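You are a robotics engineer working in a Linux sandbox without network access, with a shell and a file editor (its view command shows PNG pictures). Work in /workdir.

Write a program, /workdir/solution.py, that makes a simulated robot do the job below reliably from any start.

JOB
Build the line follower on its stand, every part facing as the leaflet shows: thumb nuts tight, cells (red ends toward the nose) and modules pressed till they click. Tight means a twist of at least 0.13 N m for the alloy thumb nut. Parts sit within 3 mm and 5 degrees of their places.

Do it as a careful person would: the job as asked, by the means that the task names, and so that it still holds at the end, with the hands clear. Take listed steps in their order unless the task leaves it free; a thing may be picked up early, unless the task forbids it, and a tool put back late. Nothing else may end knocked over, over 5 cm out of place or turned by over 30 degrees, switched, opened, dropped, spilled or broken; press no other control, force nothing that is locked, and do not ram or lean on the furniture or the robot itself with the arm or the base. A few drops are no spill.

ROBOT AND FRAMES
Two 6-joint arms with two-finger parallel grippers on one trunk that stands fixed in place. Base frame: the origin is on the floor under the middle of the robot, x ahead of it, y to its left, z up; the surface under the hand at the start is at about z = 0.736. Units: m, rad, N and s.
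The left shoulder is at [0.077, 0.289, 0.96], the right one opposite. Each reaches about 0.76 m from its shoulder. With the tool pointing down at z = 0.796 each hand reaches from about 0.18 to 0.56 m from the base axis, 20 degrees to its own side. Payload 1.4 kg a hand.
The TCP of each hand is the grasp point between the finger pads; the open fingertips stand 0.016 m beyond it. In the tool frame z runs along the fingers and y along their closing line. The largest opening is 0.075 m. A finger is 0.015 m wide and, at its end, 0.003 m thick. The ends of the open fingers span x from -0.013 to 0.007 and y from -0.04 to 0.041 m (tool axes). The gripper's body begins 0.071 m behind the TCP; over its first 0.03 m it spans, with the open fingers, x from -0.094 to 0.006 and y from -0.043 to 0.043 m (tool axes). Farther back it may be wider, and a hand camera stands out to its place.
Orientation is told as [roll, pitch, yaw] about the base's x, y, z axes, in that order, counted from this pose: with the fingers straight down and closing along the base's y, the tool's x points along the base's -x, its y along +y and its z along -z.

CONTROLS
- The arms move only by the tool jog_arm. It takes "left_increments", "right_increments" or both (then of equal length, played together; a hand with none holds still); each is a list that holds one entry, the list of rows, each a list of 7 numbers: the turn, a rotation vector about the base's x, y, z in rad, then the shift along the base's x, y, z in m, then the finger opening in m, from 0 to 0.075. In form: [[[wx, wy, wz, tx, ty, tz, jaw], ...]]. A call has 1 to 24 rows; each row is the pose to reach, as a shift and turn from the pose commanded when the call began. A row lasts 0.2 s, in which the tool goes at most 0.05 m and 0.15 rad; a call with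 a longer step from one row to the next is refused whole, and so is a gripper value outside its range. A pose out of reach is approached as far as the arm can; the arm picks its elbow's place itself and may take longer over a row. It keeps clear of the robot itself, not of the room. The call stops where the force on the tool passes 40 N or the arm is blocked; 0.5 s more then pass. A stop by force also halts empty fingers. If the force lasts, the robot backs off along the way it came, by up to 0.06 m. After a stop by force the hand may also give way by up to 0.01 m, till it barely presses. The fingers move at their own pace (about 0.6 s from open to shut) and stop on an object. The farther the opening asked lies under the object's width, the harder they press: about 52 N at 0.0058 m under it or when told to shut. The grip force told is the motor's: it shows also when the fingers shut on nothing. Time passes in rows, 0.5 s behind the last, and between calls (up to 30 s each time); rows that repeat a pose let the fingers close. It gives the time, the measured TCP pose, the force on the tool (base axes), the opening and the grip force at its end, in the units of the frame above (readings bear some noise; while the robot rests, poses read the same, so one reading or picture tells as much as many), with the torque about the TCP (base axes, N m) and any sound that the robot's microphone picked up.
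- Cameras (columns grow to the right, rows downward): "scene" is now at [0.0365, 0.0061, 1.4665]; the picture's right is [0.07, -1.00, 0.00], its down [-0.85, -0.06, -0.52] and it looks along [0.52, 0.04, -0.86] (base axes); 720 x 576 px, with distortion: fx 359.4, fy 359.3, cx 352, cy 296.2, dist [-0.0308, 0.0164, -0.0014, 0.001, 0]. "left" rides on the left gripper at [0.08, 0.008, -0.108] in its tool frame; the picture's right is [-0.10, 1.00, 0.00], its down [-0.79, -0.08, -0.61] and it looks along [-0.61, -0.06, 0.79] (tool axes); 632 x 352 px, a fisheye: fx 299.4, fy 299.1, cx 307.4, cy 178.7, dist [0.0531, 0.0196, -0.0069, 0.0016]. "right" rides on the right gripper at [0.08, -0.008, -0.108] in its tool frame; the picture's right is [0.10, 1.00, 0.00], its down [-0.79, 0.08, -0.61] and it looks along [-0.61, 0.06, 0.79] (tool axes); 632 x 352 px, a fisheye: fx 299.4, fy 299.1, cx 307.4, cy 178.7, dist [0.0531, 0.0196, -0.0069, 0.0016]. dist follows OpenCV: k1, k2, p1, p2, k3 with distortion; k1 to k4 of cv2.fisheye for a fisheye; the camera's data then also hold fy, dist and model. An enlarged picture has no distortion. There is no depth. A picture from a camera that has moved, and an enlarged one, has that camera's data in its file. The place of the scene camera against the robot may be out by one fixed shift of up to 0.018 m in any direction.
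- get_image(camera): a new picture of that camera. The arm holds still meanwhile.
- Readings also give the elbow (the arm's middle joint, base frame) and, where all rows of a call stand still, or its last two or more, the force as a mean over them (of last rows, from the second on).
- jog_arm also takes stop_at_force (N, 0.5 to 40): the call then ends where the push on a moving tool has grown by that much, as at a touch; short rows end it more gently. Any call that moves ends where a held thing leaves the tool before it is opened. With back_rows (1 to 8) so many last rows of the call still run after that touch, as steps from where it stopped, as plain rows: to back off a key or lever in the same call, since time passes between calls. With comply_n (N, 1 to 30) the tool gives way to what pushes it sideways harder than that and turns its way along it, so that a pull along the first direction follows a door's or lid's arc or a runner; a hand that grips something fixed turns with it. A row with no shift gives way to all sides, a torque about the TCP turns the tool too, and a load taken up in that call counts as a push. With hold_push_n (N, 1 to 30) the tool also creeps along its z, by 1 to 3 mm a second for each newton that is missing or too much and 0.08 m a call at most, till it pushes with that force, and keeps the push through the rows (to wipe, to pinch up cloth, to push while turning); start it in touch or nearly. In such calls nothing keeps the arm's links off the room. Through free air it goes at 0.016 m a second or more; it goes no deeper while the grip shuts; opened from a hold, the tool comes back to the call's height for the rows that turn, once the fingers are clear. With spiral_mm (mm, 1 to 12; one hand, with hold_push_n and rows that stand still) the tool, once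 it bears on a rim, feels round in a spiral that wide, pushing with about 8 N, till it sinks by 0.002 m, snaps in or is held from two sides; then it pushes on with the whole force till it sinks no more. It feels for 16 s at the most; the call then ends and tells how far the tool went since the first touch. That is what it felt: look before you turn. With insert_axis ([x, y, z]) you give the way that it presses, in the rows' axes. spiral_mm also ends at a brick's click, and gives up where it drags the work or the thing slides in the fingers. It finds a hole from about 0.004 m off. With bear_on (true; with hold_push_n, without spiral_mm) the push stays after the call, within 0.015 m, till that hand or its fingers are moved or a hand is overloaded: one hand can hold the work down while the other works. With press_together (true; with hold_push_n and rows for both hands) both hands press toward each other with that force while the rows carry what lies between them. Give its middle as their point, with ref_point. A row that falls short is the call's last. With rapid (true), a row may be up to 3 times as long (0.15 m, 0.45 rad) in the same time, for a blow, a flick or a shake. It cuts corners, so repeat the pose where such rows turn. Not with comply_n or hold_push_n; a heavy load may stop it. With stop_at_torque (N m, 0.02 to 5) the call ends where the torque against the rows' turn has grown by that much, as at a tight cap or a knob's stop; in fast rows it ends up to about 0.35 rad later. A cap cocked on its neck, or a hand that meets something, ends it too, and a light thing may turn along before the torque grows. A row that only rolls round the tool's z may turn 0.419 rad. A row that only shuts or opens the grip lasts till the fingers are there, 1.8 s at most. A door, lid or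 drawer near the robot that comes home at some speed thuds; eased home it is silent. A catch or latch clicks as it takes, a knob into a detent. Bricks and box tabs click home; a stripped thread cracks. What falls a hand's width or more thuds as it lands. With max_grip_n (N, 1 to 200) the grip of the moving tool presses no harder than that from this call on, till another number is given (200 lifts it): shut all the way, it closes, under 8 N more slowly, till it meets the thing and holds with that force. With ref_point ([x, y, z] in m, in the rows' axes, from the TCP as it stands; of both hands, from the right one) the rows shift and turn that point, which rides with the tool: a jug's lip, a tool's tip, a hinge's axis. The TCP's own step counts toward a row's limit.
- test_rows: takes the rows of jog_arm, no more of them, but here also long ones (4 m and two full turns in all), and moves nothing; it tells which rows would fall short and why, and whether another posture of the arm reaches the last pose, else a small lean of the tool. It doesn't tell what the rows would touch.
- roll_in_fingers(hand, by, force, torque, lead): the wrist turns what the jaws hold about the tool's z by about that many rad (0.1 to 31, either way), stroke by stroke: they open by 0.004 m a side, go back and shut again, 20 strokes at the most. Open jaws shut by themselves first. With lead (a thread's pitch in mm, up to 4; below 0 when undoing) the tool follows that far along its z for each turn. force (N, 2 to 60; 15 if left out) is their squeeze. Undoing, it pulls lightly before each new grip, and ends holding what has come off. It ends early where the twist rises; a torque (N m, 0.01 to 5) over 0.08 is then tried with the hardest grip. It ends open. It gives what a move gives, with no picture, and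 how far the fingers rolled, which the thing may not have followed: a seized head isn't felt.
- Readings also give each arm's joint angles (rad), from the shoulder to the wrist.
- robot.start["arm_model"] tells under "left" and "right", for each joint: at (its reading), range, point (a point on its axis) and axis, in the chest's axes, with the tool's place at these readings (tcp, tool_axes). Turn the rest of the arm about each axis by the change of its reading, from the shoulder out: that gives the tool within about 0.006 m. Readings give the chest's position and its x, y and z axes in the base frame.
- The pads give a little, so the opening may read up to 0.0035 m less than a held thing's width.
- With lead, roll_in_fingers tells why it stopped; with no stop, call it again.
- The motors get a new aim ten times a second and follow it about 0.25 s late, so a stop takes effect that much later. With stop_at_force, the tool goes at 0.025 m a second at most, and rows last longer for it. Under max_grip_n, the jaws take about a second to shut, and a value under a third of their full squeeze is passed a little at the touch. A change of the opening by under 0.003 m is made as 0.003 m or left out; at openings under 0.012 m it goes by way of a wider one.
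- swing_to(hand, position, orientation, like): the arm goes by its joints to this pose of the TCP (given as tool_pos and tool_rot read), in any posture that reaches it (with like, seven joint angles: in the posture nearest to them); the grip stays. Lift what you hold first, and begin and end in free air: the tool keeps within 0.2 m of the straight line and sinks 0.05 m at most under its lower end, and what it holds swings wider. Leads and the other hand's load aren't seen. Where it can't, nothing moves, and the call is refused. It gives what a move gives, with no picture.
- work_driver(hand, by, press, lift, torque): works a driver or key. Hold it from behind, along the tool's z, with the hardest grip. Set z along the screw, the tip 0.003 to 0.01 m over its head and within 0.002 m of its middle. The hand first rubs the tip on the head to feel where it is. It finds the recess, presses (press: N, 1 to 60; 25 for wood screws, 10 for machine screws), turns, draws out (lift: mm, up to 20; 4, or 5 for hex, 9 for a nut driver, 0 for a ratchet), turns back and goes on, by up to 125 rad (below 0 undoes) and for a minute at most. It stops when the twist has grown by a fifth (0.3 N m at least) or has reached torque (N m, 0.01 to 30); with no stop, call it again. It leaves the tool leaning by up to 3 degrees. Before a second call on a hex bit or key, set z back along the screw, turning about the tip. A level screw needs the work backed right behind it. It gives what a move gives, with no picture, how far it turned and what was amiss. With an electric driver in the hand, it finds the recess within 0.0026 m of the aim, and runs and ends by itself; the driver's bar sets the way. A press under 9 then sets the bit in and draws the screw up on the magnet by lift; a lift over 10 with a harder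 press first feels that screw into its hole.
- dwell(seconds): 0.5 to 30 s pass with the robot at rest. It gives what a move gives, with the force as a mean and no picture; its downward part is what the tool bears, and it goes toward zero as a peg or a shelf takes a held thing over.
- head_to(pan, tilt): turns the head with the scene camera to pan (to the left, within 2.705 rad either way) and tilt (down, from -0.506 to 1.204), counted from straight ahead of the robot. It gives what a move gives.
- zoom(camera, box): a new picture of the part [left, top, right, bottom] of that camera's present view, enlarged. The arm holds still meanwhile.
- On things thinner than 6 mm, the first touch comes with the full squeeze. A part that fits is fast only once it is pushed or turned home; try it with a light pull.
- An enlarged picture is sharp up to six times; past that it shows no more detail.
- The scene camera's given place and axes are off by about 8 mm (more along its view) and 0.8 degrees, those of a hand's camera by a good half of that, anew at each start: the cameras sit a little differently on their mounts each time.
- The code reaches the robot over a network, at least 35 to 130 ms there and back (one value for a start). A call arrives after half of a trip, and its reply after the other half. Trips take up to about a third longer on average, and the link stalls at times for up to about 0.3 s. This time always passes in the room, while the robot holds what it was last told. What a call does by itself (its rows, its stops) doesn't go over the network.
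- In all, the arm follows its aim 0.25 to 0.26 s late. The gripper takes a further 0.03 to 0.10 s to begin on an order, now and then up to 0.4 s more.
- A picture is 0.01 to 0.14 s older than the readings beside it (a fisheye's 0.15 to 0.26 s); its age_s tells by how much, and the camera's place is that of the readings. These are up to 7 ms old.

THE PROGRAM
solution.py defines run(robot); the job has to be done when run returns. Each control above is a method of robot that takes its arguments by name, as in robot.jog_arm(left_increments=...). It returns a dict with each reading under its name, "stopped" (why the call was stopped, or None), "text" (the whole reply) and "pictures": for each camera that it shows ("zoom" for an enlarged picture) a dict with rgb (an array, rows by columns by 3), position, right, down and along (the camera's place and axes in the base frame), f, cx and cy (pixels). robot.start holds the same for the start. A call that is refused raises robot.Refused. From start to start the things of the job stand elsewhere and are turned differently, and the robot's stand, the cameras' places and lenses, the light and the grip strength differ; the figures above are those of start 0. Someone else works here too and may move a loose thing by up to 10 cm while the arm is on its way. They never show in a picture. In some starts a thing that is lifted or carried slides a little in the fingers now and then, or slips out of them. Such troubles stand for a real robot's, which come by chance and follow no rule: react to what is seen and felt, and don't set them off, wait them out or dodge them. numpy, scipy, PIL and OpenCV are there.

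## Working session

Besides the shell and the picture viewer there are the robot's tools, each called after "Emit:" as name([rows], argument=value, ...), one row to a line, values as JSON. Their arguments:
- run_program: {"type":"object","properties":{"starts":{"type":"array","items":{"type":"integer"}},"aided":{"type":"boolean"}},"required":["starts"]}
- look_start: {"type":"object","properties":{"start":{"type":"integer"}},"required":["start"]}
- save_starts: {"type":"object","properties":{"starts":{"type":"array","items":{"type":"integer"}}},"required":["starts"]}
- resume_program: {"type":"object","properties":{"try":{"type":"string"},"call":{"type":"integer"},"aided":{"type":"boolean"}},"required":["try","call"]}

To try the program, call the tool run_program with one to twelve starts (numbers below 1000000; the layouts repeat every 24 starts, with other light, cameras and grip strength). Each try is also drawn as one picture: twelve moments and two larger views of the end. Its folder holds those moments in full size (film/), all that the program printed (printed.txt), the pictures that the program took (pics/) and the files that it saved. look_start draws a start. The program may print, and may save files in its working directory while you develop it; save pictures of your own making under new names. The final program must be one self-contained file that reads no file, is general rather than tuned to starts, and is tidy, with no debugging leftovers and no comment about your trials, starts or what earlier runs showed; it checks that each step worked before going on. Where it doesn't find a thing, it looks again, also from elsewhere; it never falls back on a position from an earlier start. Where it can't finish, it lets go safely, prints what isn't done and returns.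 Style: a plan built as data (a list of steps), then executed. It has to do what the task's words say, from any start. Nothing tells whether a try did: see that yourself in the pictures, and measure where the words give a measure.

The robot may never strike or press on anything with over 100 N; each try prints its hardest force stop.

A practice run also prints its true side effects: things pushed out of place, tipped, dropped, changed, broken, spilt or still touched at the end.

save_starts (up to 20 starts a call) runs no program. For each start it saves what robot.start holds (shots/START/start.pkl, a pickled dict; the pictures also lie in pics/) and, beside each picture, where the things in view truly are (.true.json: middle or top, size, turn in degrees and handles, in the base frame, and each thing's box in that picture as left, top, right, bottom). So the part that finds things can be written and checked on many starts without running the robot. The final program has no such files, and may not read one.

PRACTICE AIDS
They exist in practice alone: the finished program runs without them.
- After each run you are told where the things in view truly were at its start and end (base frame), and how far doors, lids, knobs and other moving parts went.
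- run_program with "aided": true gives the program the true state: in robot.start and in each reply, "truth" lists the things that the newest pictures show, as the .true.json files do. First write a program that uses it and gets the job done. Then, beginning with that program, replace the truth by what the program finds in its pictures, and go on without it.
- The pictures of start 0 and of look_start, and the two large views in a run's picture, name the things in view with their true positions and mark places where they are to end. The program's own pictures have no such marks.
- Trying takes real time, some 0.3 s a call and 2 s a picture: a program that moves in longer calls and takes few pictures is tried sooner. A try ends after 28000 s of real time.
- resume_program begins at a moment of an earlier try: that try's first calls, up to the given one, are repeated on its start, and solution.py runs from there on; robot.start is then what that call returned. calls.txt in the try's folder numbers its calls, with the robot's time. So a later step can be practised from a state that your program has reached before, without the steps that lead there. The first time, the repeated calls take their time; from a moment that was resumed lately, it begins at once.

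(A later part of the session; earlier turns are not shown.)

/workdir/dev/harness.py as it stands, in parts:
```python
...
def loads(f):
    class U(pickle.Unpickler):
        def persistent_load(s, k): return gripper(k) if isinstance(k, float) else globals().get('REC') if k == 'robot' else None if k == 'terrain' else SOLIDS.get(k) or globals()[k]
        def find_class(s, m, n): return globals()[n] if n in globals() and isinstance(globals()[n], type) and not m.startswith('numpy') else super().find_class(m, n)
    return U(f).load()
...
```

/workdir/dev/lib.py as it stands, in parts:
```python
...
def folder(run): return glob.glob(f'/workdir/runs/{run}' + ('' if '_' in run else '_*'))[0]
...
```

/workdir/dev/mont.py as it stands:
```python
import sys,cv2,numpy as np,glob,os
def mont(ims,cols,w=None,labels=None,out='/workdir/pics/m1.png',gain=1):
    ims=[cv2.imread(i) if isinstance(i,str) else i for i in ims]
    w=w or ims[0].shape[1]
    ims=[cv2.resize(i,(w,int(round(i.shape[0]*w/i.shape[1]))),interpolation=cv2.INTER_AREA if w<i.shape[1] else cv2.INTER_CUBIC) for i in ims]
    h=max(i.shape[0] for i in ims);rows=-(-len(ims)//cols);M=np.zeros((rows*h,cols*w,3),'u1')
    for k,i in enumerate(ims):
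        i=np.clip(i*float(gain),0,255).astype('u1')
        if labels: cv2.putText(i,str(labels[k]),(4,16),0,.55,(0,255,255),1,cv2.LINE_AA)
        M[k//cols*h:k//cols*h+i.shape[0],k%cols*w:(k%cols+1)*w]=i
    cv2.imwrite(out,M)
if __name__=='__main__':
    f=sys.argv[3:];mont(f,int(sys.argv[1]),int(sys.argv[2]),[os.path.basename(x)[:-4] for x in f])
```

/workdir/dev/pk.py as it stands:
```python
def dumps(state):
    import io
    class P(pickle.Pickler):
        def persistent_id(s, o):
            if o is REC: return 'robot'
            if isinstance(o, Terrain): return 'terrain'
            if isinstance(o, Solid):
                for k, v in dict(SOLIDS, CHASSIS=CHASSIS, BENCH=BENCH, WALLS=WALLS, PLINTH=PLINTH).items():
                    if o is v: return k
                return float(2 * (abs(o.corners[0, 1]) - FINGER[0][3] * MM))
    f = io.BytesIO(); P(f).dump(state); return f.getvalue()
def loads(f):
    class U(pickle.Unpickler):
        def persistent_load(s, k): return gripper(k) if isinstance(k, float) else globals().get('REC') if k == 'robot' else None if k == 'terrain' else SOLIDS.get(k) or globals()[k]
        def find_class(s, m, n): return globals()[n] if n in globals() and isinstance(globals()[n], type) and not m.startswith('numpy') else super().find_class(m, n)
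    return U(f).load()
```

```bash
cd /workdir/dev; ./L 044_start32 150 | sed -n '/^\[403/,/^\[418/p'; python - <<'E'
from lib import *
for f in sorted(glob.glob(folder('044_start32')+'/cp*after*')+glob.glob(folder('044_start31')+'/cp*after*')):
    s=loads(open(f,'rb'));print(f[-28:],*[np.round(h.friction.values[1:4]*[1e3,100,100,1e3]).astype(int).ravel() for h in s.hands])
E
```

```text
[403 651s] look 0.55 395 [-0.06 0.03 0.01 -0. 0.35 -0.01]
[403 651s] located deck 0.83 [-0.57 0.06 -0.06 0.6 1.02 -0.2]
[403 651s] TRUTH deck [13.1 0.3 58.5] y0 t0 chass [0. -0.3 37.5] y0 t0
[403 651s] done 6 36 s 27 calls
[403 651s] === STEP 7 front nut on the deck
[403 651s] start thumb nut 1.23 left width 17.8 33.8 skew 0.0 along [0. 0. -1.] tip [0. -1. 2.5] 1
[404 656s] travel right 17 to [419.66 -341.71 340.48] miss [-0.49 0.08 0.01 -0.57 -2.63 1.18] None
[406 660s] travel left 12 to [-38.89 -101.57 24.36] miss [-1.24 1.2 0.7 -1.01 -3.69 -24.35] None
[407 660s] look 0.78 568 [0.01 -0.03 0.02 -0.29 -0.09 -0.24]
[408 660s] study [-37.88 -96.88 6.22] [('thum', 0, 541, 277, 0.95), ('thum', 0, 541, 277, 0.95)]
[408 660s] found off by [0. 0. 1.18 -0.18 -0.03 -0.1]
[409 662s] at grip [0.86 -0.92 0.39 4.71 2.59 -2.68]
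[410 663s] nudge [0. -5.85 0. 22.96 -14.9 7.95] [0. -0.42 0.18 26.63 -25.13 10.43]
[411 664s] nudge [0. -5.46 0. -3.63 10.25 0.] [0. -3.4 -0.04 -22.41 9.94 0.]
[412 666s] nudge [6.77 0. 0. 17.63 15.27 0.] [6.88 0.6 0.01 17.39 15.44 -0.53]
[412 666s] settled [-0.06 -0.45 0.23 -0.14 -0.06 -0.68] [-0.64 -2.55 0.07]
[413 667s] gripped 15.8 of 17.8 44.6
[415 668s] look 0.77 521 [0. -0.02 -0.04 0.48 0.14 0.06]
[415 668s] held 0.96 [0.04 0.17 0. -1.17 -0.03 -0.06]
[415 668s] stop 0.08 True [-48. -0. 63.] tilt 0.0 along [0. -0. -1.] 33.8
[416 672s] travel left 13 to [-57.41 -9.74 74.88] miss [-4.03 2.53 0.23 -8.02 -11.16 -26.57] None
[417 672s] look 0.67 452 [-0.26 0.04 0.24 0.7 -0.93 -0.14]
[417 672s] held 0.81 [-0.01 0.11 -0. -0.07 0.07 0.01]
[417 672s] down [-4.12 2.73 0.4 -7.96 -13.39 -4.64] [-3.43 -8.72 0.29]
[420 675s] look 0.64 405 [0.09 -0.17 -0.07 -0.85 1.19 -0.03]
[420 675s] located thumb nut 0.77 [-3.35 2.14 0.49 -8.66 -14.17 -3.47]
[421 678s] travel left 6 to [-4.54 -73.38 79.52] miss [-0.01 1.74 -0.11 -1.78 -2.72 -23.22] None
[422 678s] look 0.71 507 [0.08 -0.16 -0.02 0.81 -0.6 0.51]
[422 678s] located thumb nut 0.88 [-2.32 1.37 0.51 -8.5 -13.93 -3.78]
[423 681s] travel left 9 to [-25.88 -44.02 139.76] miss [1.01 -1.63 0.81 3.92 4.61 0.7] None
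[424 681s] look 0.54 416 [-0.05 -0.08 -0.01 -0.1 0.16 0.69]
[424 681s] located thumb nut 0.78 [-1.51 0.61 0.41 -8.59 -13.89 -4.]
[424 681s] TROUBLE the thumb nut does not sit right
[424 681s] start thumb nut 1.49 left width 17.8 33.8 skew 0.0 along [0.16 0.02 -0.99] tip [0.1 -0.06 2.4] 1
[425 684s] travel left 5 to [-65.6 -19.33 79.57] miss [-3.4 1.08 0.53 -6.11 -5.83 -25.97] None
[426 684s] look 0.72 361 [0.03 0.05 0.04 -2.13 0.2 -0.34]
[427 684s] look 0.69 459 [-0.11 -0.08 0.13 -0.54 0.36 0.04]
[427 684s] located thumb nut 0.92 [0.29 -0.23 -0.02 -0.04 0.24 -0.24]
[427 684s] found off by [0.29 -0.23 -0.02 -0.09 0.17 -0.25]
[428 686s] at grip [0.99 -0.07 0.24 1.93 3.3 -2.65]
[429 687s] nudge [0. -5.85 0. 19.78 0. 5.3] [0. -1.62 2. 10.21 0. 0.94]
[430 688s] nudge [0. -5.27 0. 7.86 0. 4.29] [0. 0.73 -1.81 5.65 -0.24 9.03]
[431 689s] nudge [0. -4.71 0. 0. -1.87 -15.88] [0. 0.02 0.45 0.83 -6.79 -27.45]
[432 690s] nudge [0. -5.11 0. 0. 4.79 10.61] [0. -8.91 1.14 -7.97 7.96 12.42]
[432 690s] settled [0.88 -0.11 0.53 1.61 1.83 1.31] [3.17 4.94 -1.04]
[433 691s] gripped 16.6 of 17.8 42.0
[435 693s] look 0.79 470 [-0.16 0.14 -0.29 0.59 0.24 0.44]
[435 693s] held 0.94 [0.03 -0.33 -0.01 0.1 0.03 0.01]
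[435 693s] stop 0.19 True [-48. 0. 63.] tilt 0.0 along [-0.15 0.09 -0.98] 33.8
[436 697s] travel left 13 to [-53.23 -11.87 77.86] miss [-4.19 1.7 0.51 -5.61 -11.7 -25.42] None
[437 697s] look 0.68 375 [-0.06 -0.17 0.11 -0.56 -0.69 -0.08]
[437 697s] held 0.97 [-0.01 0. 0.01 -0.08 0. -0.01]
[437 697s] down [-4.22 1.51 0.63 -6.74 -13.39 -3.59] [-3.66 -9. 0.49]
[440 700s] look 0.35 148 [0. 0. 0. 0. 0. 0.]
[440 700s] located thumb nut 0.3 [0.12 0.03 0.16 0.18 0.85 0.4]
[441 703s] travel left 8 to [-116.23 12.63 123.25] miss [1.37 -0.29 0.23 -2.42 4.21 -1.94] None
[442 703s] look 0.44 263 [0. 0. 0. 0. 0. 0.]
[442 703s] located thumb nut 0.16 [-4.27 1.71 0.64 -6.63 -13.22 -2.42]
[443 706s] travel left 5 to [-75.82 -11.51 148.43] miss [1.28 -0.2 0.3 4.66 5.82 0.6] None
[444 706s] look 0.58 506 [-0.76 -0.05 0. 1.33 0.27 2.79]
[444 706s] located thumb nut 0.47 [-3.74 1.18 0.59 -7.6 -14.83 -3.41]
[444 706s] TROUBLE the thumb nut does not sit right
[444 706s] start thumb nut 1.5 left width 17.8 33.8 skew 0.0 along [-0.02 0.11 -0.99] tip [0. -0.12 2.4] 1
[445 708s] travel left 5 to [-58.12 -23.45 80.14] miss [-3.21 1.45 -0.42 -3.36 -6.81 -25.57] None
[446 708s] look 0.74 864 [0.05 0.01 -0.04 -0.14 -0.07 -0.26]
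[447 708s] look 0.58 432 [-0.24 -0.14 0.1 -0.17 -0.9 1.55]
[447 708s] located thumb nut 0.89 [1.51 -0.37 0.07 -0.58 -1.02 0.15]
[447 708s] found off by [1.51 -0.37 0.07 -0.65 -1.34 0.1]
[448 711s] at grip [1.19 -0.3 0.63 1.62 5.12 -0.73]
[449 712s] nudge [0. 0. 0. 21.22 5.21 8.79] [0. 0.69 -0.57 20.03 1.51 5.43]
[449 712s] settled [0.1 0.12 0.32 -0.27 0.6 -0.67] [-1.78 -1.97 1.88]
[450 713s] gripped 15.7 of 17.8 35.4
[452 715s] look 0.66 534 [-0.19 0.05 -0.01 -0.24 0.21 0.57]
[452 715s] slide search 0.36 6.04 0.93 68.9 [0.18 -2.97 -0.01 5.56 -0.23 0.8]
[452 715s] held 0.93 [0.18 -3.07 -0.01 5.6 -0.29 0.8]
[452 715s] stop 0.11 True [-48. 0. 63.] tilt 0.0 along [-0.03 0.12 -0.99] 33.8
[453 717s] travel left 4 to [-51.94 -12.1 78.65] miss [-4.75 1.71 0.33 -2.68 -15.84 -22.98] None
[454 717s] look 0.61 437 [-0.23 0.05 0.12 0.86 -0.51 0.62]
[454 717s] held 0.93 [0.07 0.65 0.03 0.08 0.12 -0.01]
[454 717s] down [-5.58 1.51 0.44 -2.31 -17.85 -0.25] [-3.46 -11.12 -0.55]
[457 720s] look 0.56 426 [-0.25 -0.04 0.11 0.18 0.86 0.29]
[457 720s] located thumb nut 0.45 [-5.94 1.67 0.39 -2.43 -16.08 2.55]
[458 724s] travel left 12 to [-132.02 -13.34 104.64] miss [1.08 -0.37 0.8 -1.83 4.9 -0.47] None
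[459 724s] look 0.68 433 [-0.75 0.37 -0.12 -0.58 1.46 2.82]
[459 724s] located thumb nut 0.2 [0.59 -0.19 -0.55 0.74 -0.66 0.79]
[460 727s] travel left 6 to [-111.67 -22.25 130.21] miss [1.58 0.42 -0.35 0.88 4.98 0.68] None
[461 727s] look 0.55 493 [-0.62 0.21 0.26 -0.73 0.16 1.98]
[461 727s] located thumb nut 0.32 [-5.91 1.63 0.36 -1.4 -16.13 2.83]
[461 727s] TROUBLE the thumb nut does not sit right
[461 727s] start thumb nut 1.67 left width 17.8 33.8 skew 0.0 along [-0.07 0.06 -1.] tip [0. -0.12 2.4] 1
[462 730s] travel left 7 to [-48.99 -24.24 85.59] miss [-3.15 1.64 -0.56 -1.15 -7.03 -25.21] None
[463 730s] look 0.72 854 [0.07 -0.01 -0.09 0.27 0.54 -0.55]
[464 730s] look 0.58 417 [-0.17 -0.09 0.08 0.44 -1.06 1.88]
[464 730s] located thumb nut 0.41 [0.18 0.2 -0.02 -0.2 -0.14 -0.25]
[464 730s] found off by [0.18 0.2 -0.02 -0.16 -0.18 -0.25]
[465 733s] at grip [1.11 -0.41 0.42 0.76 4.82 -2.44]
[466 734s] nudge [0. -4.21 0. 21.4 7.21 4.84] [0. -1.59 0.51 21.19 10.02 2.82]
[467 735s] nudge [0. -2.72 0. 0. -2.77 2.21] [0. 0.26 -0.39 -3.92 -5.94 0.76]
[468 736s] nudge [2.63 0. 0. 0. 12.36 12.95] [5.88 -0.17 0.24 -8.06 9.06 13.4]
[469 737s] nudge [0. 0. 0. 10.43 10.61 -4.83] [0. 4.25 -0.56 14.59 10.31 -10.96]
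[469 737s] settled [-0.81 -1.03 0.38 -0.72 -1.24 -2.65] [-4.08 -8.15 -0.2]
[470 739s] gripped 15.8 of 17.8 36.0
[472 740s] look 0.63 554 [-0.05 0.03 0.08 -0.47 0.38 0.23]
[472 740s] slide search 0.46 15.71 0.91 53.54 [0.03 -3.92 -0.02 4.21 0.23 2.63]
[472 740s] held 0.91 [-0.01 -4.21 -0.01 3.91 0.21 2.59]
[472 740s] stop 0.12 True [-48. 0. 63.] tilt 0.0 along [-0.04 0.07 -1.] 33.8
[473 743s] travel left 4 to [-47.55 -9.75 78.05] miss [-3.86 0.56 -0.11 0.73 -10.66 -23.5] None
[474 743s] look 0.63 448 [-0.13 0.17 0.02 0.58 -0.49 -0.66]
[474 743s] held 0.86 [0.01 -0.19 -0. -0.3 0. 0.]
[474 743s] down [-3.85 0.77 -0.07 1.02 -12.04 -2.25] [-1.42 -8.72 0.68]
[477 746s] look 0.7 552 [-0.29 0.11 0.03 -0.34 1.28 0.51]
[477 746s] located thumb nut 0.9 [-3.01 0.57 0. 1.18 -11.57 -1.54]
[478 749s] travel left 9 to [-126.35 -8.22 102.78] miss [1.32 -0.35 0.45 0.08 5.37 0.52] None
[479 749s] look 0.75 495 [-0.68 0.11 -0.05 0.31 0.64 0.18]
[479 749s] located thumb nut 0.77 [-2.61 -0.01 0.01 -0.2 -10.39 -2.59]
[480 751s] travel left 6 to [-109.3 -16.72 129.06] miss [2.07 0.27 -0.27 0.88 4.68 3.37] None
[481 751s] look 0.68 576 [-0.5 0.29 0.1 -0.01 0.1 1.79]
[481 751s] located thumb nut 0.86 [-2.18 -0.03 -0. 0.11 -11.22 -2.86]
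[481 751s] TROUBLE the thumb nut does not sit right
[481 751s] TRUTH thumb [-47.3 -10.5 63.5] y-82 t0 thumb [114.6 -0.2 60.5] y27 t0 chass [1.1 0.5 37.5] y0 t0
[481 751s] done 7 100 s 78 calls
[481 751s] === STEP 8 rear nut on the deck
[481 751s] start thumb nut 3.07 left width 17.8 33.8 skew 0.0 along [-0.17 0.26 -0.95] tip [0. 0.77 2.46] 1
[482 754s] travel left 6 to [-45.56 -21.49 83.43] miss [-2.57 1.51 -0.58 -0.5 -7.03 -22.75] None
[483 754s] look 0.67 692 [0.02 -0.02 -0.19 1.48 -0.4 -0.71]
[484 754s] look 0.64 483 [-0.23 0.12 0.02 1.28 -1.1 1.26]
[484 754s] located thumb nut 0.83 [0.54 0.65 -0.2 0.54 -0.3 -0.57]
[484 754s] found off by [0.54 0.65 -0.2 0.66 -0.41 -0.64]
[485 757s] at grip [1.2 -0.39 0.04 2.74 4.13 -0.51]
[486 758s] nudge [0. 0. 0. 19.2 -3.01 3.62] [0. -0.25 0.96 1.1 -0.49 5.39]
[487 759s] nudge [0. -2.21 0. 18.83 -2.05 -2.03] [0. -9.55 4.16 2.78 -0.15 -4.97]
[488 760s] nudge [0. 5.09 0. 12.52 -2.21 0.] [0. 12.53 -9.1 18.73 -1.36 0.]
[489 762s] nudge [0. -2.2 0. 0. 0. 8.95] [0. 0.29 -2.19 1.6 0. 8.39]
[489 762s] settled [0.07 0.38 -0.42 0.29 0.16 -0.67] [0.99 -1.19 -0.82]
[490 763s] gripped 15.8 of 17.8 45.1
[492 764s] look 0.71 496 [-0.16 0.13 0.22 -1.33 1.94 0.3]
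[492 764s] held 0.9 [0.06 -0.74 -0.02 0.83 0.02 0.03]
[492 764s] stop 0.83 True [72. 0. 63.] tilt 0.0 along [0.09 0.33 -0.94] 33.8
[493 767s] travel left 6 to [34.2 -11.54 79.91] miss [-4.13 7.78 0.68 -37.06 -8.65 -21.36] None
[494 767s] look 0.47 481 [0.03 0.19 -0.09 -2.28 0.88 -0.95]
[494 767s] held 0.89 [0. 0.3 0. -0.09 0.03 -0.]
[494 767s] down [-4.4 8.08 0.56 -41.76 -9.1 -0.59] [-9.88 -6.94 2.45]
[497 770s] look 0.52 451 [-0.16 0.08 -0.19 0.7 -0.33 0.42]
[497 770s] located thumb nut 0.4 [-4.16 8.07 0.53 -40.79 -8.62 5.73]
[498 774s] travel left 12 to [-46.42 12.76 83.98] miss [-1.92 -0.23 0.4 -2.13 -1.05 -22.65] None
[499 774s] look 0.61 657 [-0.79 0.4 -0.44 -1.13 1.53 0.3]
[499 774s] located thumb nut 0.31 [-4.21 8.03 0.6 -40.59 -8.37 5.51]
[500 778s] travel left 8 to [15.96 -21.85 152.05] miss [1. -0.58 -0.13 5.44 3.3 1.23] None
[501 778s] look 0.58 540 [0.11 0.09 -0.27 0.19 0.04 -0.55]
[501 778s] located thumb nut 0.45 [-4.23 8.36 0.5 -41.74 -8.8 6.27]
[501 778s] TROUBLE the thumb nut does not sit right
[501 778s] start thumb nut 3.95 left width 17.8 33.8 skew 0.0 along [0.12 0.37 -0.92] tip [0.42 1.58 5.17] 1
[502 781s] travel left 10 to [32.06 -13.9 88.6] miss [-1.18 0.91 -0.42 1.11 0.61 -22.44] None
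[503 781s] look 0.69 730 [0.05 0.02 -0. -0.65 0.44 -0.36]
[504 781s] look 0.56 530 [0.06 0.1 -0.15 -0.13 0.32 -0.13]
[504 781s] located thumb nut 0.35 [0.47 -0.51 -0.02 1.21 -0.1 0.81]
[505 781s] study [29.79 -8.63 67.44] [('thum', 51, -2, 184, 0.51), ('thum', 11, -260, 255, 0.37), ('thum', 51, -2, 184, 0.51), ('thum', 54, -34, 250, 
[505 781s] TROUBLE the thumb nut is no longer where it was
[506 785s] travel left 9 to [62.18 -126.18 167.55] miss [-0.12 0.64 -0.48 -0.55 -0.04 -0.94] None
[507 785s] look 0.76 784 [0.02 -0.03 -0.05 0.26 -0.22 0.05]
[508 788s] travel left 6 to [30.44 14. 153.21] miss [-1.21 0.8 -0.15 -1.08 4.64 -21.98] None
[509 788s] look 0.74 656 [0.02 0.09 0.01 -1.77 0.48 -0.05]
[510 791s] travel left 7 to [160.92 -173.38 166.31] miss [-0.15 0.97 -0.71 -1.66 -3.37 -1.66] None
[511 791s] look 0.62 681 [-0.05 -0.03 -0.1 1.22 -0.93 -0.03]
[512 791s] study [135.91 0.42 7.] [('thum', 83, -273, 316, 0.61), ('thum', 83, -273, 316, 0.61), ('thum', 84, -281, 310, 0.62), ('thum', 83, -283, 302
[513 796s] travel left 13 to [-294.07 -152.95 177.3] miss [1.39 -0.26 0.3 -0.02 6.05 2.13] None
[514 796s] look 0.72 235 [-0.04 0. -0.02 0.19 -0.28 -0.17]
[515 796s] study [-132.61 13.97 7.] [('cont', 129, 239, 497, 0.14), ('cont', 129, 239, 497, 0.14), ('cont', 129, 230, 492, 0.13), ('cont', 46, 189, 51
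[516 803s] travel left 10 to [-273.36 -267.45 344.13] miss [0.06 -0.04 0.26 1.2 -2.53 0.88] None
[518 806s] travel right 11 to [469.27 -4.78 154.52] miss [-0.26 0.44 -0.37 -0.14 0.45 -3.34] None
[519 806s] look 0.45 64 [0. 0. 0. 0. 0. 0.]
[520 806s] study [320.28 72.49 7.] [('thum', 64, -392, 247, 0.16), ('thum', 64, -392, 247, 0.16), ('thum', 114, -401, 244, 0.2), ('thum', 98, -402, 25
[521 806s] study [241. 74.37 7.] []
[522 811s] travel right 11 to [420.12 -343.08 339.57] miss [-0.63 -0.34 0.24 -0.11 -4. 0.27] None
[524 815s] travel left 12 to [-413.19 84.94 150.04] miss [-0.98 -0.04 -0.41 -0.91 5.51 -21.63] None
[525 815s] look 0.58 168 [0. 0.02 -0.04 -0.56 -0.02 -0.28]
[526 815s] study [-321.41 50.39 7.] [('thum', 84, -116, 212, 0.09), ('thum', 84, -116, 212, 0.09), ('thum', 66, -120, 209, 0.09), ('thum', 88, -124, 2
[527 815s] study [-344.07 29.08 7.] [('thum', 73, -160, 287, 0.1), ('thum', 73, -160, 287, 0.1), ('thum', 75, -166, 278, 0.11), ('thum', 88, -185, 270
[528 820s] travel left 12 to [-275.1 -267.57 345.32] miss [-0.07 -0.16 0.18 -0.01 -3.36 1.63] None
[530 824s] travel right 11 to [168. -230.68 125.5] miss [-0.42 -0.31 -0.05 -0.13 -2.15 -2.04] None
[531 824s] look 0.78 410 [-0.22 -0.18 -0. 0.1 -0.6 -1.44]
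[532 827s] travel right 11 to [418.67 -341.41 338.15] miss [-0.34 0.01 -0.06 -1.7 -3.24 0.24] None
[534 831s] travel left 13 to [-137.87 60.55 79.02] miss [-1.55 1.2 -0.44 -0.45 -2.82 -22.9] None
[535 831s] look 0.72 344 [0.12 -0.01 0.03 -0.84 -0.34 -0.09]
[536 831s] study [-217.46 49.65 7.] [('cell', 90, -1331, 560, 0.0), ('cell', 90, -1331, 560, 0.0), ('cell', 90, -1419, 567, 0.0), ('cell', 39, -1730, 
[537 835s] travel left 9 to [127.74 -10.06 82.72] miss [-1.18 1.07 -0.63 2.4 -4.03 -25.47] None
[538 835s] look 0.76 679 [-0.03 -0.05 -0.12 0.77 -0.67 0.08]
[539 839s] travel left 12 to [-189.89 -175.46 134.41] miss [-0.18 -0.08 0.36 -1.5 1.19 2.13] None
[540 839s] look 0.7 244 [0.01 -0. -0.02 0.17 0.13 -0.1]
[541 839s] study [-133.58 -3.91 7.] [('thum', 74, 33, 300, 0.2), ('thum', 74, 33, 300, 0.2), ('thum', 80, 24, 290, 0.23), ('thum', 88, 7, 293, 0.21)]
[542 843s] travel left 9 to [-469.28 -159.55 91.94] miss [-2.95 -0.8 -0.12 0.08 -6.02 -15.02] None
[543 843s] look 0.49 19 [0.03 -0.02 -0.01 0.4 0.59 0.07]
[544 847s] travel left 10 to [-272.75 -268.71 344.86] miss [0.42 -0.25 -0.08 2.3 -4.23 0.94] None
[546 850s] travel right 8 to [427.91 -252.87 124.1] miss [-0.47 0.12 0.11 -1.43 -0.42 -1.26] None
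[547 850s] look 0.76 417 [-0.05 -0.03 0.08 -0.93 -1.12 -0.52]
[548 853s] travel right 8 to [472.76 -31.04 122.53] miss [-0.48 -0.28 0.38 -0.34 0.19 -2.17] None
[549 853s] look 0.82 172 [-0.01 0.03 -0.02 -0.71 -0.13 0.19]
[550 856s] travel right 11 to [90.34 6.83 107.45] miss [0.31 -0.33 0.38 -3.26 -0.02 -0.79] None
[551 856s] look 0.77 460 [0.03 0.02 -0.01 -0.53 -0.03 0.27]
[552 860s] travel right 8 to [268.63 181.5 75.41] miss [-0.39 -0.21 -0.44 4.83 -0.3 -6.57] None
[553 860s] look 0.73 130 [0.22 -0.08 -0.18 2.11 -1.17 0.52]
[554 860s] study [234.15 225.28 7.] [('thum', 43, 201, 258, 0.16), ('thum', 43, 201, 258, 0.16), ('thum', 37, 208, 266, 0.13), ('thum', 28, 200, 268, 
< truncated lines 203-350 >
...6.88 -3.22] [0. 1.29 -0.82 -0.86 -1.22 -1.86]
[717 1173s] nudge [0. 0. 0. -26.13 -5.77 0.] [0. -1.24 6.88 -57.66 -15.76 -0.68]
[718 1174s] nudge [0. 0. 0. 22.61 8.62 2.42] [0. -0.02 -0.11 -0.17 1.62 0.]
[719 1179s] stroke [-3.05 -6.2 -0.18] -0.03 6.95 0.0 gap 16.7 51.8 twist 0.15 [-0.37 -0.58 0.62 0.67 -0.38]
[721 1183s] nudge [2.82 0. 0. -27.85 0. 0.] [1.08 1.54 -1.74 -4.46 0. 0.]
[722 1184s] nudge [1.74 0. 0. -22.85 0. 0.] [6.05 0.77 -1.51 -39.33 0. 0.]
[723 1185s] nudge [-4.18 0. 0. 16.18 0. 0.] [-1.24 -1.3 2.01 10.11 -0.19 0.]
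[724 1190s] stroke [-3.06 -6.54 -0.23] -0.02 6.97 0.0 gap 16.7 42.2 twist 0.12 [-0.42 -0.55 0.96 0.62 -0.45]
[726 1194s] nudge [4.83 0. 0. -26.5 0. 0.] [1.29 1.47 -1.6 -0.67 2.55 -0.65]
[727 1195s] nudge [4.38 0. 0. -25.22 0. 0.] [8.15 -0.04 0.36 -42.17 0. 0.]
[728 1196s] nudge [-3.83 0. 0. 14.63 0. 3.51] [-7.67 -1.31 1.73 11.78 0. 2.9]
[729 1201s] stroke [-1.97 -6.85 -0.28] 0.01 6.94 0.0 gap 16.7 42.4 twist 0.21 [-0.47 -0.51 1.09 0.57 -0.4]
[731 1205s] nudge [0. 0. 0. -28.79 -9.96 -4.17] [0. 1.03 -1.46 -2.05 -3.25 -5.8]
[732 1206s] nudge [0. 0. 0. -25.4 -7.52 -3.21] [0. -0.41 0.29 -46.04 -17.83 -3.73]
[733 1207s] nudge [0. 0. 0. 19.18 8.6 0.] [0. 0.38 0.17 29.55 15.13 0.]
[734 1211s] stroke [-2.89 -6.92 -0.32] -0.04 6.93 0.0 gap 16.7 42.0 twist 0.22 [-0.38 -0.69 1.79 1.23 -0.44]
[736 1216s] nudge [0. 0. 0. -24. -3.17 0.] [0. 0.33 0.07 -11.37 -2.14 0.]
[737 1217s] nudge [0. 0. 0. -13.46 0. 0.6] [0. 0.76 -0.62 -38.72 -4.52 0.]
[738 1218s] nudge [0. 0. 0. 24.02 2.81 0.] [0. -0.47 0.93 27.52 7.22 0.]
[739 1222s] stroke [-3.17 -5.07 -0.39] -0.0 6.96 0.0 gap 16.7 43.2 twist 0.19 [-0.22 -1.35 4.56 0.83 -0.62]
[741 1226s] nudge [0. 0. 0. -26.59 -3.88 -3.64] [0. 1.67 -2. 1.45 -0.17 -1.74]
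[742 1228s] nudge [0. 0. 0. -26.91 -4.02 -3.4] [0. -0.09 0.07 -0.01 0. 0.]
[743 1229s] nudge [0. 0. 0. -26.9 -4.01 -3.41] [0. 0.08 -0.13 -0.12 0. 0.]
[744 1234s] SOUND stopped in row 17 (left hand): the torque grew by the amount asked; the commanded pose is now the measured one
[745 1235s] stroke [-3.51 -5.81 -0.39] -0.01 5.72 0.0 gap 16.0 39.6 twist 0.11 [-0.82 -0.83 3.5 1.1 -0.74]
[747 1238s] nudge [0. -4.05 0. 24.88 14.23 0.] [0. -2.91 4.28 13.9 9.34 0.]
[748 1240s] stroke [1.08 6.09 -1.05] 3.94 4.2 0.0 gap 16.7 51.5 twist 0.14 [-0.2 0.14 -1. 1.51 -1.34]
[749 1241s] stroke [1.08 6.09 -1.05] 4.2 4.48 0.0 gap 16.6 51.3 twist 0.17 [-0.04 -0. -0.86 1.44 -1.32]
[750 1242s] stroke [1.08 6.09 -1.05] 4.48 4.76 0.0 gap 16.4 49.5 twist 0.08 [0.01 -0.17 -1.25 1.05 -0.87]
[753 1247s] nudge [0. 0. 0. -26.58 -2.71 -3.42] [0. 3.91 -7.37 -9.79 -5.01 -1.25]
[754 1248s] nudge [0. 0. 0. -12.09 1.81 -2.37] [0. -0.18 0.75 -41.35 1.79 -7.76]
[755 1249s] nudge [0. 0. 0. 27.09 0. 5.18] [0. 0.57 -0.8 35.28 0. 1.48]
[756 1254s] stroke [-3.59 -5.75 -0.53] -0.05 6.94 0.0 gap 16.7 44.1 twist 0.22 [-0.46 -0.42 0.3 1.17 -0.47]
[758 1258s] nudge [0. 0. 0. -25.96 0. 0.] [0. 4.09 -22.27 -29.33 0. 0.]
[759 1259s] nudge [0. 7.27 0. 17.4 0. 0.] [0. 17.5 -15.33 9.13 0. 0.]
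[760 1260s] nudge [0. 0. 0. 17.19 -1.52 0.] [0. 5.62 -14.37 33.95 -11.65 -0.06]
[761 1265s] stroke [-3.64 -5.26 -0.37] -0.02 6.96 0.0 gap 16.7 45.4 twist 0.22 [-0.3 -1.18 5.8 0.71 -0.51]
[763 1270s] nudge [0. 0. 0. -26.82 -3.85 -3.81] [0. -0.22 0.26 -6.29 -1.09 0.]
[764 1271s] nudge [0. 0. 0. -20.95 -2.78 -3.24] [0. 0.02 0.38 -39.73 -4.55 -3.95]
[765 1272s] nudge [0. 0. 0. 17.16 0. -0.94] [0. -0.52 0.74 9.15 -0.11 -0.37]
[766 1273s] SOUND stopped in row 4 (left hand): the torque grew by the amount asked; the commanded pose is now the measured one
[767 1274s] stroke [-3.55 -5.78 -0.38] -0.03 0.18 0.0 gap 16.4 45.6 twist 0.15 [0.19 -0.42 0.74 0.83 0.35]
[769 1278s] nudge [0. -4.62 0. 28.83 0. 0.] [0. -2.42 1.58 22.96 0. 0.]
[770 1279s] stroke [3.79 5.33 -1.17] 4.04 4.3 0.0 gap 16.7 51.4 twist 0.17 [0.21 -0.16 -0.23 1.82 -1.17]
[771 1281s] stroke [3.79 5.33 -1.17] 4.3 4.56 0.0 gap 16.6 50.5 twist 0.17 [-0.02 -0.15 0.02 2.05 -0.97]
[772 1282s] stroke [3.79 5.33 -1.17] 4.56 4.86 0.0 gap 16.4 49.5 twist 0.02 [0.27 -0.25 0.76 2.24 -0.98]
[775 1286s] nudge [2.48 0. 0. -28.54 0. 0.] [3.16 0.7 0.02 -47.78 -0.95 1.04]
[776 1288s] nudge [0. 0. 0. 16.79 2.35 0.] [0. -0.87 5.35 -8.11 1.29 0.37]
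[777 1289s] nudge [0. 0. 0. 19.31 0. 0.] [0. 1.18 -2.03 1.13 0. 1.59]
[778 1294s] stroke [-3.27 -6.5 -0.05] -0.0 6.92 0.0 gap 16.7 47.0 twist 0.26 [-0.31 -0.53 1.84 0.73 -0.48]
[780 1298s] nudge [0. -3.66 0. 21. 9.5 0.] [0. -0.68 -1.03 21.79 4.94 0.]
[781 1299s] stroke [1.29 4.85 -1.03] 3.96 4.21 0.0 gap 16.9 41.7 twist 0.22 [-0.11 -0.08 -1.26 1.54 -0.98]
[782 1300s] stroke [1.29 4.85 -1.03] 4.21 4.46 0.0 gap 16.7 42.4 twist 0.14 [-0.04 -0.17 -0.86 1.73 -1.04]
[783 1301s] stroke [1.29 4.85 -1.03] 4.46 4.73 0.0 gap 16.7 41.3 twist 0.14 [-0. -0.3 0.12 1.6 -1.1]
[786 1306s] nudge [0. 0. 0. -30.94 -5.39 0.] [0. 0.32 -0.58 -42.28 -12.26 0.]
[787 1308s] nudge [0. 0. 0. 10.23 5.89 0.] [0. 0.18 -3.6 15.11 9.58 0.]
[788 1312s] stroke [-3.83 -6.78 -0.35] -0.02 6.94 0.0 gap 16.7 42.0 twist 0.29 [-0.38 -0.8 2.68 0.84 -0.51]
[790 1315s] nudge [-3.29 -3.15 0. 21.13 0. 0.] [0. -6.07 3.18 15.24 0. 0.]
[791 1316s] stroke [1.28 4.89 -0.71] 3.95 4.15 0.0 gap 16.7 51.9 twist 0.31 [-0.16 -0.22 -0.38 1.65 0.72]
[792 1318s] stroke [1.28 4.89 -0.71] 4.15 4.35 0.0 gap 16.7 52.7 twist 0.31 [0.01 -0.22 -0.13 1.45 0.72]
[793 1319s] stroke [1.28 4.89 -0.71] 4.35 4.58 0.0 gap 16.7 52.6 twist 0.21 [-0.05 -0.12 -0.24 1.79 0.76]
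[796 1323s] nudge [0. -3.12 0. 17.2 0. 1.72] [0. -0.21 0.2 12.9 0. 1.23]
[797 1324s] stroke [2.4 3.02 -0.92] 3.99 4.22 0.0 gap 16.7 42.2 twist 0.27 [-0.12 -0.1 -0.69 1.88 -1.13]
[798 1325s] stroke [2.4 3.02 -0.92] 4.22 4.46 0.0 gap 16.7 42.3 twist 0.22 [0.16 -0.26 -0.23 2.09 -0.97]
[799 1326s] stroke [2.4 3.02 -0.92] 4.46 4.71 0.0 gap 16.7 41.5 twist 0.2 [0.01 -0.22 0.09 2.19 -1.14]
[803 1330s] look 0.61 562 [-0.03 0.12 0.08 0.41 -0.44 0.87]
[803 1330s] located thumb nut 0.81 [-0.04 -0.1 0.01 -0.11 0.25 0.2]
[803 1330s] TRUTH thumb [72.3 -0.8 63.5] y84 t0 thumb [30.2 -48.7 8.5] y257 t90 thumb [114.6 -0.2 60.5] y27 t0 chass [1. -0.5 37.5] y0 t0
[803 1330s] done 8 579 s 322 calls
[803 1330s] === STEP 9 buzzer
[803 1330s] start buzzer 19.53 left width 16.0 32.0 skew 0.0 along [0.64 -0.09 -0.77] tip [0. -0.84 11.86] 109
[804 1338s] travel left 9 to [33.51 -158.37 26.57] miss [-0.27 0.23 -0.07 -1.18 -0.92 -10.06] None
[805 1338s] look 0.7 366 [-0.02 0.02 -0.12 0.82 -0.83 -0.23]
[806 1338s] study [44.04 -158.81 -2.87] [('buzz', 179, 324, 231, 0.66), ('buzz', 179, 324, 231, 0.66), ('buzz', 179, 323, 230, 0.66), ('buzz', 179, 32
[806 1338s] strips 0.0 1.28
[806 1338s] found off by [-0.09 0.05 -0.03 1.73 -0.74 0.21]
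[807 1341s] at grip [-0.87 0.35 0.57 -1.35 -0.93 -1.29]
[808 1342s] nudge [0. -3.15 0. 0. 4.37 18.07] [0. 0.82 -0.46 -0.19 0.25 16.01]
[809 1343s] nudge [0. -3.4 0. 0. 4.58 3.16] [0. -1.52 0.03 0.14 1.79 5.51]
[810 1344s] nudge [2.86 0. 0. 0. 10.56 5.6] [0.11 -0.13 0.77 -1.24 5.9 5.72]
[810 1344s] settled [-0.04 -0.21 -0.78 -0.11 -0.31 -0.51] [1.08 0.8 0.11]
[811 1345s] gripped 14.8 of 16.0 49.3
[813 1347s] look 0.83 148 [-0.03 0.01 -0.06 -0.11 -0.44 -0.08]
[813 1347s] held 0.66 [0.02 -0.35 -0.04 -0.55 -0.02 -0.08]
[813 1347s] stop 17.61 False [-150. -210. -3.99] tilt 103.8 along [-0.59 0. -0.81] 32.0
[814 1351s] travel left 13 to [-142.38 -208.21 16.46] miss [0.96 -0.89 0.11 1.47 1.78 -11.03] None
[815 1351s] look 0.84 122 [0.04 -0.05 -0.01 0.59 0.51 -0.02]
[815 1351s] held 0.64 [0.01 0.59 0. 0.23 -0.02 0.05]
[816 1353s] put down [0.56 -0.46 -0.24 2.6 2.85 0.95] [-0.69 -0.44 8.2]
[818 1355s] start buzzer 13.39 left width 16.0 32.0 skew 0.0 along [0.69 -0. -0.72] tip [0. 3.27 8.18] 109
[819 1360s] travel left 20 to [-157.67 -206.57 34.15] miss [0.61 -0.1 0.08 0.67 0.53 -6.8] None
[820 1360s] look 0.72 325 [0.02 -0.01 0.09 -0.8 1.18 -0.8]
[821 1360s] study [-147.38 -207.1 -3.99] [('buzz', 103, 298, 183, 0.7), ('buzz', 103, 298, 183, 0.7), ('buzz', 103, 298, 183, 0.7), ('buzz', 103, 256,
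[821 1360s] strips 0.0 0.54
[821 1360s] found off by [-0.03 -0.02 0.11 2.33 0.9 0.09]
[822 1362s] at grip [-0.52 0.19 1.27 -3.1 3.7 5.46]
[823 1364s] nudge [-10.94 24.18 0. -17.08 0. 14.58] [0. 0.61 -0.38 0.73 0. 0.]
[824 1365s] nudge [-10.95 23.78 0. -17.24 0. 14.79] [0. 0.43 -0.31 0.03 0. 0.]
[825 1366s] nudge [-10.96 23.51 0. -16.81 0. 14.99] [0. 0.18 -0.46 2.11 0.78 1.84]
[826 1367s] nudge [-10.6 24.11 0. -18.5 0. 14.12] [0. -0.49 0.26 -0.21 0.35 0.]
[826 1367s] settled [-0.57 0.09 1.21 -2.95 3.47 5.63] [-6.72 -2.68 23.]
[826 1367s] TROUBLE the fingers do not get round the buzzer
[828 1371s] travel left 7 to [-30.54 -84.09 160.35] miss [-1.48 1.04 -0.6 4.24 -5.45 -10.92] None
[829 1371s] look 0.77 624 [0.02 0. -0.05 0.05 -0.16 -0.16]
[830 1371s] study [28.64 -47.56 7.] [('thum', 90, 428, 197, 0.95), ('thum', 90, 428, 197, 0.95), ('thum', 90, 408, 218, 0.51), ('thum', 89, 403, 227, 
[830 1371s] start buzzer 13.03 left width 16.0 32.0 skew 0.0 along [0.69 0. -0.72] tip [0. 3.27 8.18] 109
[831 1385s] travel left 9 to [-154.37 -209.38 31.27] miss [-0.1 -0.01 -0.57 1.65 -3.2 -9.77] None
[832 1385s] look 0.74 324 [0.06 -0.05 0.14 -1.13 1.17 -0.24]
[833 1385s] study [-145.05 -206.18 -3.9] [('buzz', 103, 294, 174, 0.66), ('buzz', 103, 294, 174, 0.66), ('buzz', 103, 294, 174, 0.66), ('buzz', 103, 2
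[833 1385s] strips 0.0 0.54
[833 1385s] found off by [-0.01 -0.01 -0.03 0.03 0.33 -0.01]
[834 1387s] at grip [-0.51 -1.02 0.29 1.24 -0.9 7.44]
[835 1388s] nudge [0. 20.74 0. -35.5 -12.11 0.] [1.79 0.97 -0.07 0.14 4.89 0.]
[836 1390s] nudge [0. 21.9 0. -36.14 -14.17 0.] [0.15 0.15 -0.04 0.03 1. 0.]
[837 1391s] nudge [0. 21.94 0. -36.16 -14.93 0.] [0. -0.51 0.01 0.42 -0.31 0.]
[838 1392s] nudge [0. 22.43 0. -36.57 -14.64 0.] [0.32 0.17 -0.03 -0.08 0. 0.]
[838 1392s] settled [-0.5 -1.33 0.49 1.22 -0.56 8.11] [-1.71 -3.11 27.27]
[838 1392s] TROUBLE the fingers do not get round the buzzer
[839 1394s] start buzzer 12.99 left width 16.0 32.0 skew 0.0 along [0.69 0. -0.72] tip [0. 3.27 8.18] 109
[840 1399s] travel left 2 to [-154.87 -210.31 25.65] miss [-0.61 1.45 -0.93 1.12 -4.46 -15.38] None
[841 1399s] look 0.73 296 [-0.03 0.04 -0.11 0.82 -1.15 -0.38]
[842 1399s] study [-145.02 -205.86 -3.91] [('buzz', 103, 296, 189, 0.64), ('buzz', 103, 296, 189, 0.64), ('buzz', 103, 296, 188, 0.64), ('buzz', 103, 
[842 1399s] strips 0.0 0.55
[842 1399s] found off by [-0.05 0. 0.32 -0.4 -0.28 -0.]
[843 1401s] at grip [-0.48 -3.55 1.34 1.63 -1.58 11.86]
[844 1402s] nudge [-21.93 0. 0. -44.13 -63.33 -18.69] [-15.36 -10.03 0.29 -1.45 -38.6 -16.15]
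[845 1404s] nudge [0. 20.91 0. -46.14 -12.24 0.] [5.22 3.51 1.25 0.04 10.11 15.83]
[846 1405s] nudge [-7.28 14.27 0. -48.17 -25.11 -15.37] [0. 0.3 -0.32 0.33 0. 0.]
[847 1406s] nudge [-7.27 14.15 0. -48.01 -25.09 -15.16] [0. 0.19 0.14 -0.14 0. 0.]
[847 1406s] settled [-0.6 -1.93 0.36 1.54 -3.36 8.81] [-6.68 -5.99 29.76]
[847 1406s] TROUBLE the fingers do not get round the buzzer
[848 1407s] start buzzer 12.99 left width 16.0 32.0 skew 0.0 along [0.69 0. -0.72] tip [0. 3.27 8.18] 109
[849 1414s] travel left 5 to [-156.13 -211.48 24.49] miss [-1.27 1.65 -1. 0.27 -5.38 -16.53] None
[850 1414s] look 0.73 289 [0.04 0.03 -0.09 0.88 -0.1 -0.12]
[851 1414s] study [-145.43 -206.09 -3.91] [('buzz', 103, 292, 187, 0.64), ('buzz', 103, 292, 187, 0.64), ('buzz', 103, 292, 186, 0.63), ('buzz', 103, 
[851 1414s] strips 0.0 0.54
[851 1414s] found off by [-0.04 -0. -0.04 0.16 -0.12 0.]
[852 1416s] SOUND stopped in row 3 (left hand): the force on the tool passed its limit at 48 N (the readings are from after the stop); the commanded p
[853 1416s] at grip [-0.71 0.03 -0.71 2.37 -5.83 5.45]
[854 1418s] nudge [4.91 15.14 0. -46.82 0. -16.97] [10.86 2.27 0.2 -7.29 19.13 -6.27]
[855 1419s] nudge [0. 20.28 0. -43.23 -8.9 -7.24] [0. 1.74 -0.61 0.03 2.11 0.]
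[856 1420s] nudge [0. 18.9 0. -42.45 -10.89 -6.85] [0. -0.05 0.02 -0.01 0.1 0.]
[857 1421s] nudge [0. 18.94 0. -42.47 -10.98 -6.87] [0. -0.03 -0. 0.03 0.06 0.]
[857 1421s] settled [-0.45 -1.08 0.46 1.55 -2.87 7.33] [-3.37 -3.79 29.27]
[857 1421s] TROUBLE the fingers do not get round the buzzer
[859 1426s] travel left 11 to [-276.97 -265.38 344.77] miss [-1.16 1.66 -1.13 -2.01 -2.21 -0.4] None
[861 1428s] travel right 3 to [420.32 -338.12 337.03] miss [-0.54 -0.02 -0.01 0.18 -0.02 -1.13] None
4_start31/cp_0090_after0.pkl [ 6 14  5  0  5 14  4  0  8 14  3  1] [ 7 15  2  1  6 15  4  0  8 14  5  0]
4_start31/cp_0121_after1.pkl [ 8 16  5  0  4 13  6 -1  7 15  6  2] [ 7 15  2  1  6 15  4  0  8 14  5  0]
4_start31/cp_0151_after2.pkl [ 8 16  4  0  3 13  7 -1  5 12  5  2] [ 7 15  2  1  6 15  4  0  8 14  5  0]
4_start31/cp_0257_after3.pkl [ 8 16  4  0  3 13  7 -1  5 12  5  2] [ 8 16  4  0  4 14  6 -1  8 14  2  3]
4_start31/cp_0289_after4.pkl [ 6 16  3  0  3 13  4  0  3 12  5  2] [ 8 16  4  0  4 14  6 -1  8 14  2  3]
4_start31/cp_0326_after5.pkl [ 7 17  4 -1  4 14  5 -1  5 12  5  0] [ 8 16  4  0  4 14  6 -1  8 14  2  3]
4_start31/cp_0351_after6.pkl [ 7 17  4 -1  4 14  5 -1  5 12  5  0] [ 9 18  0  1  4 14  6 -1  7 13 -1  4]
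4_start31/cp_0390_after7.pkl [ 7 17  4 -1  4 14  5 -1  5 12  5  0] [ 18  25 -15   7   7  15   3   2  20  18 -15  -8]
4_start31/cp_0519_after8.pkl [ 7 16  4  0  4 13  5 -1  3 11  1  1] [ 20  25 -15   9   8  15   3   2  20  21  -9 -13]
4_start31/cp_0566_after9.pkl [ 7 16  0  0  3 13  6 -1  6 11  2 -1] [ 20  25 -11   8   9  15   2   2  17  20  -7 -12]
_start31/cp_0622_after10.pkl [ 7 17  5 -1  4 13  6 -1  5 11  3 -1] [ 19  24 -10   8   9  15   2   2  20  21  -7 -10]
_start31/cp_0665_after11.pkl [ 7 18  0  0  3 13  7 -2  5 12  3 -1] [ 18  22  -8   7   7  14   0   3  20  20  -8 -11]
_start31/cp_0726_after12.pkl [ 5 16  1  0  3 12  5 -1  6 12  3  0] [ 16  20  -3   5   9  14   1   2  18  19  -9 -11]
_start31/cp_0751_after13.pkl [ 6 17  4 -1  2 12  6 -1  5 12  4  2] [ 16  20  -3   5   9  14   1   2  18  19  -9 -11]
_start31/cp_0776_after14.pkl [ 6 18  2 -1  2 12  6 -1  6 12  4  1] [ 16  20  -3   5   9  14   1   2  18  19  -9 -11]
4_start32/cp_0074_after0.pkl [ 8 17  3  0  3 13  6 -1  8 14  3  3] [ 6 14  4  0  6 14  4  0  9 14  4  0]
4_start32/cp_0106_after1.pkl [ 7 15  3  0  4 14  7 -2  9 14  2  3] [ 6 14  4  0  6 14  4  0  9 14  4  0]
4_start32/cp_0163_after2.pkl [ 8 17  2  1  4 14  6 -1  6 12  2  3] [ 6 14  4  0  6 14  4  0  9 14  4  0]
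4_start32/cp_0279_after3.pkl [ 8 17  2  1  4 14  6 -1  6 12  2  3] [ 7 16  3  0  4 13  6 -1  6 13  2  2]
4_start32/cp_0307_after4.pkl [ 6 16  2  0  5 14  3  0  8 12  4 -1] [ 7 16  3  0  4 13  6 -1  6 13  2  2]
4_start32/cp_0376_after5.pkl [ 20  25 -15   9   5  14   3   0  20  13  -1 -12] [ 7 16  3  0  4 13  6 -1  6 13  2  2]
4_start32/cp_0403_after6.pkl [ 20  25 -15   9   5  14   3   0  20  13  -1 -12] [ 8 17  1  1  4 14  5 -1  5 13 -2  3]
4_start32/cp_0481_after7.pkl [ 20  25 -11   9   4  14   4   0  17  12  -1 -11] [ 8 17  1  1  4 14  5 -1  5 13 -2  3]
4_start32/cp_0803_after8.pkl [ 14  16  -2   7   3  13   3   0  19  13 -15 -11] [ 8 17  1  1  4 14  5 -1  5 13 -2  3]
```

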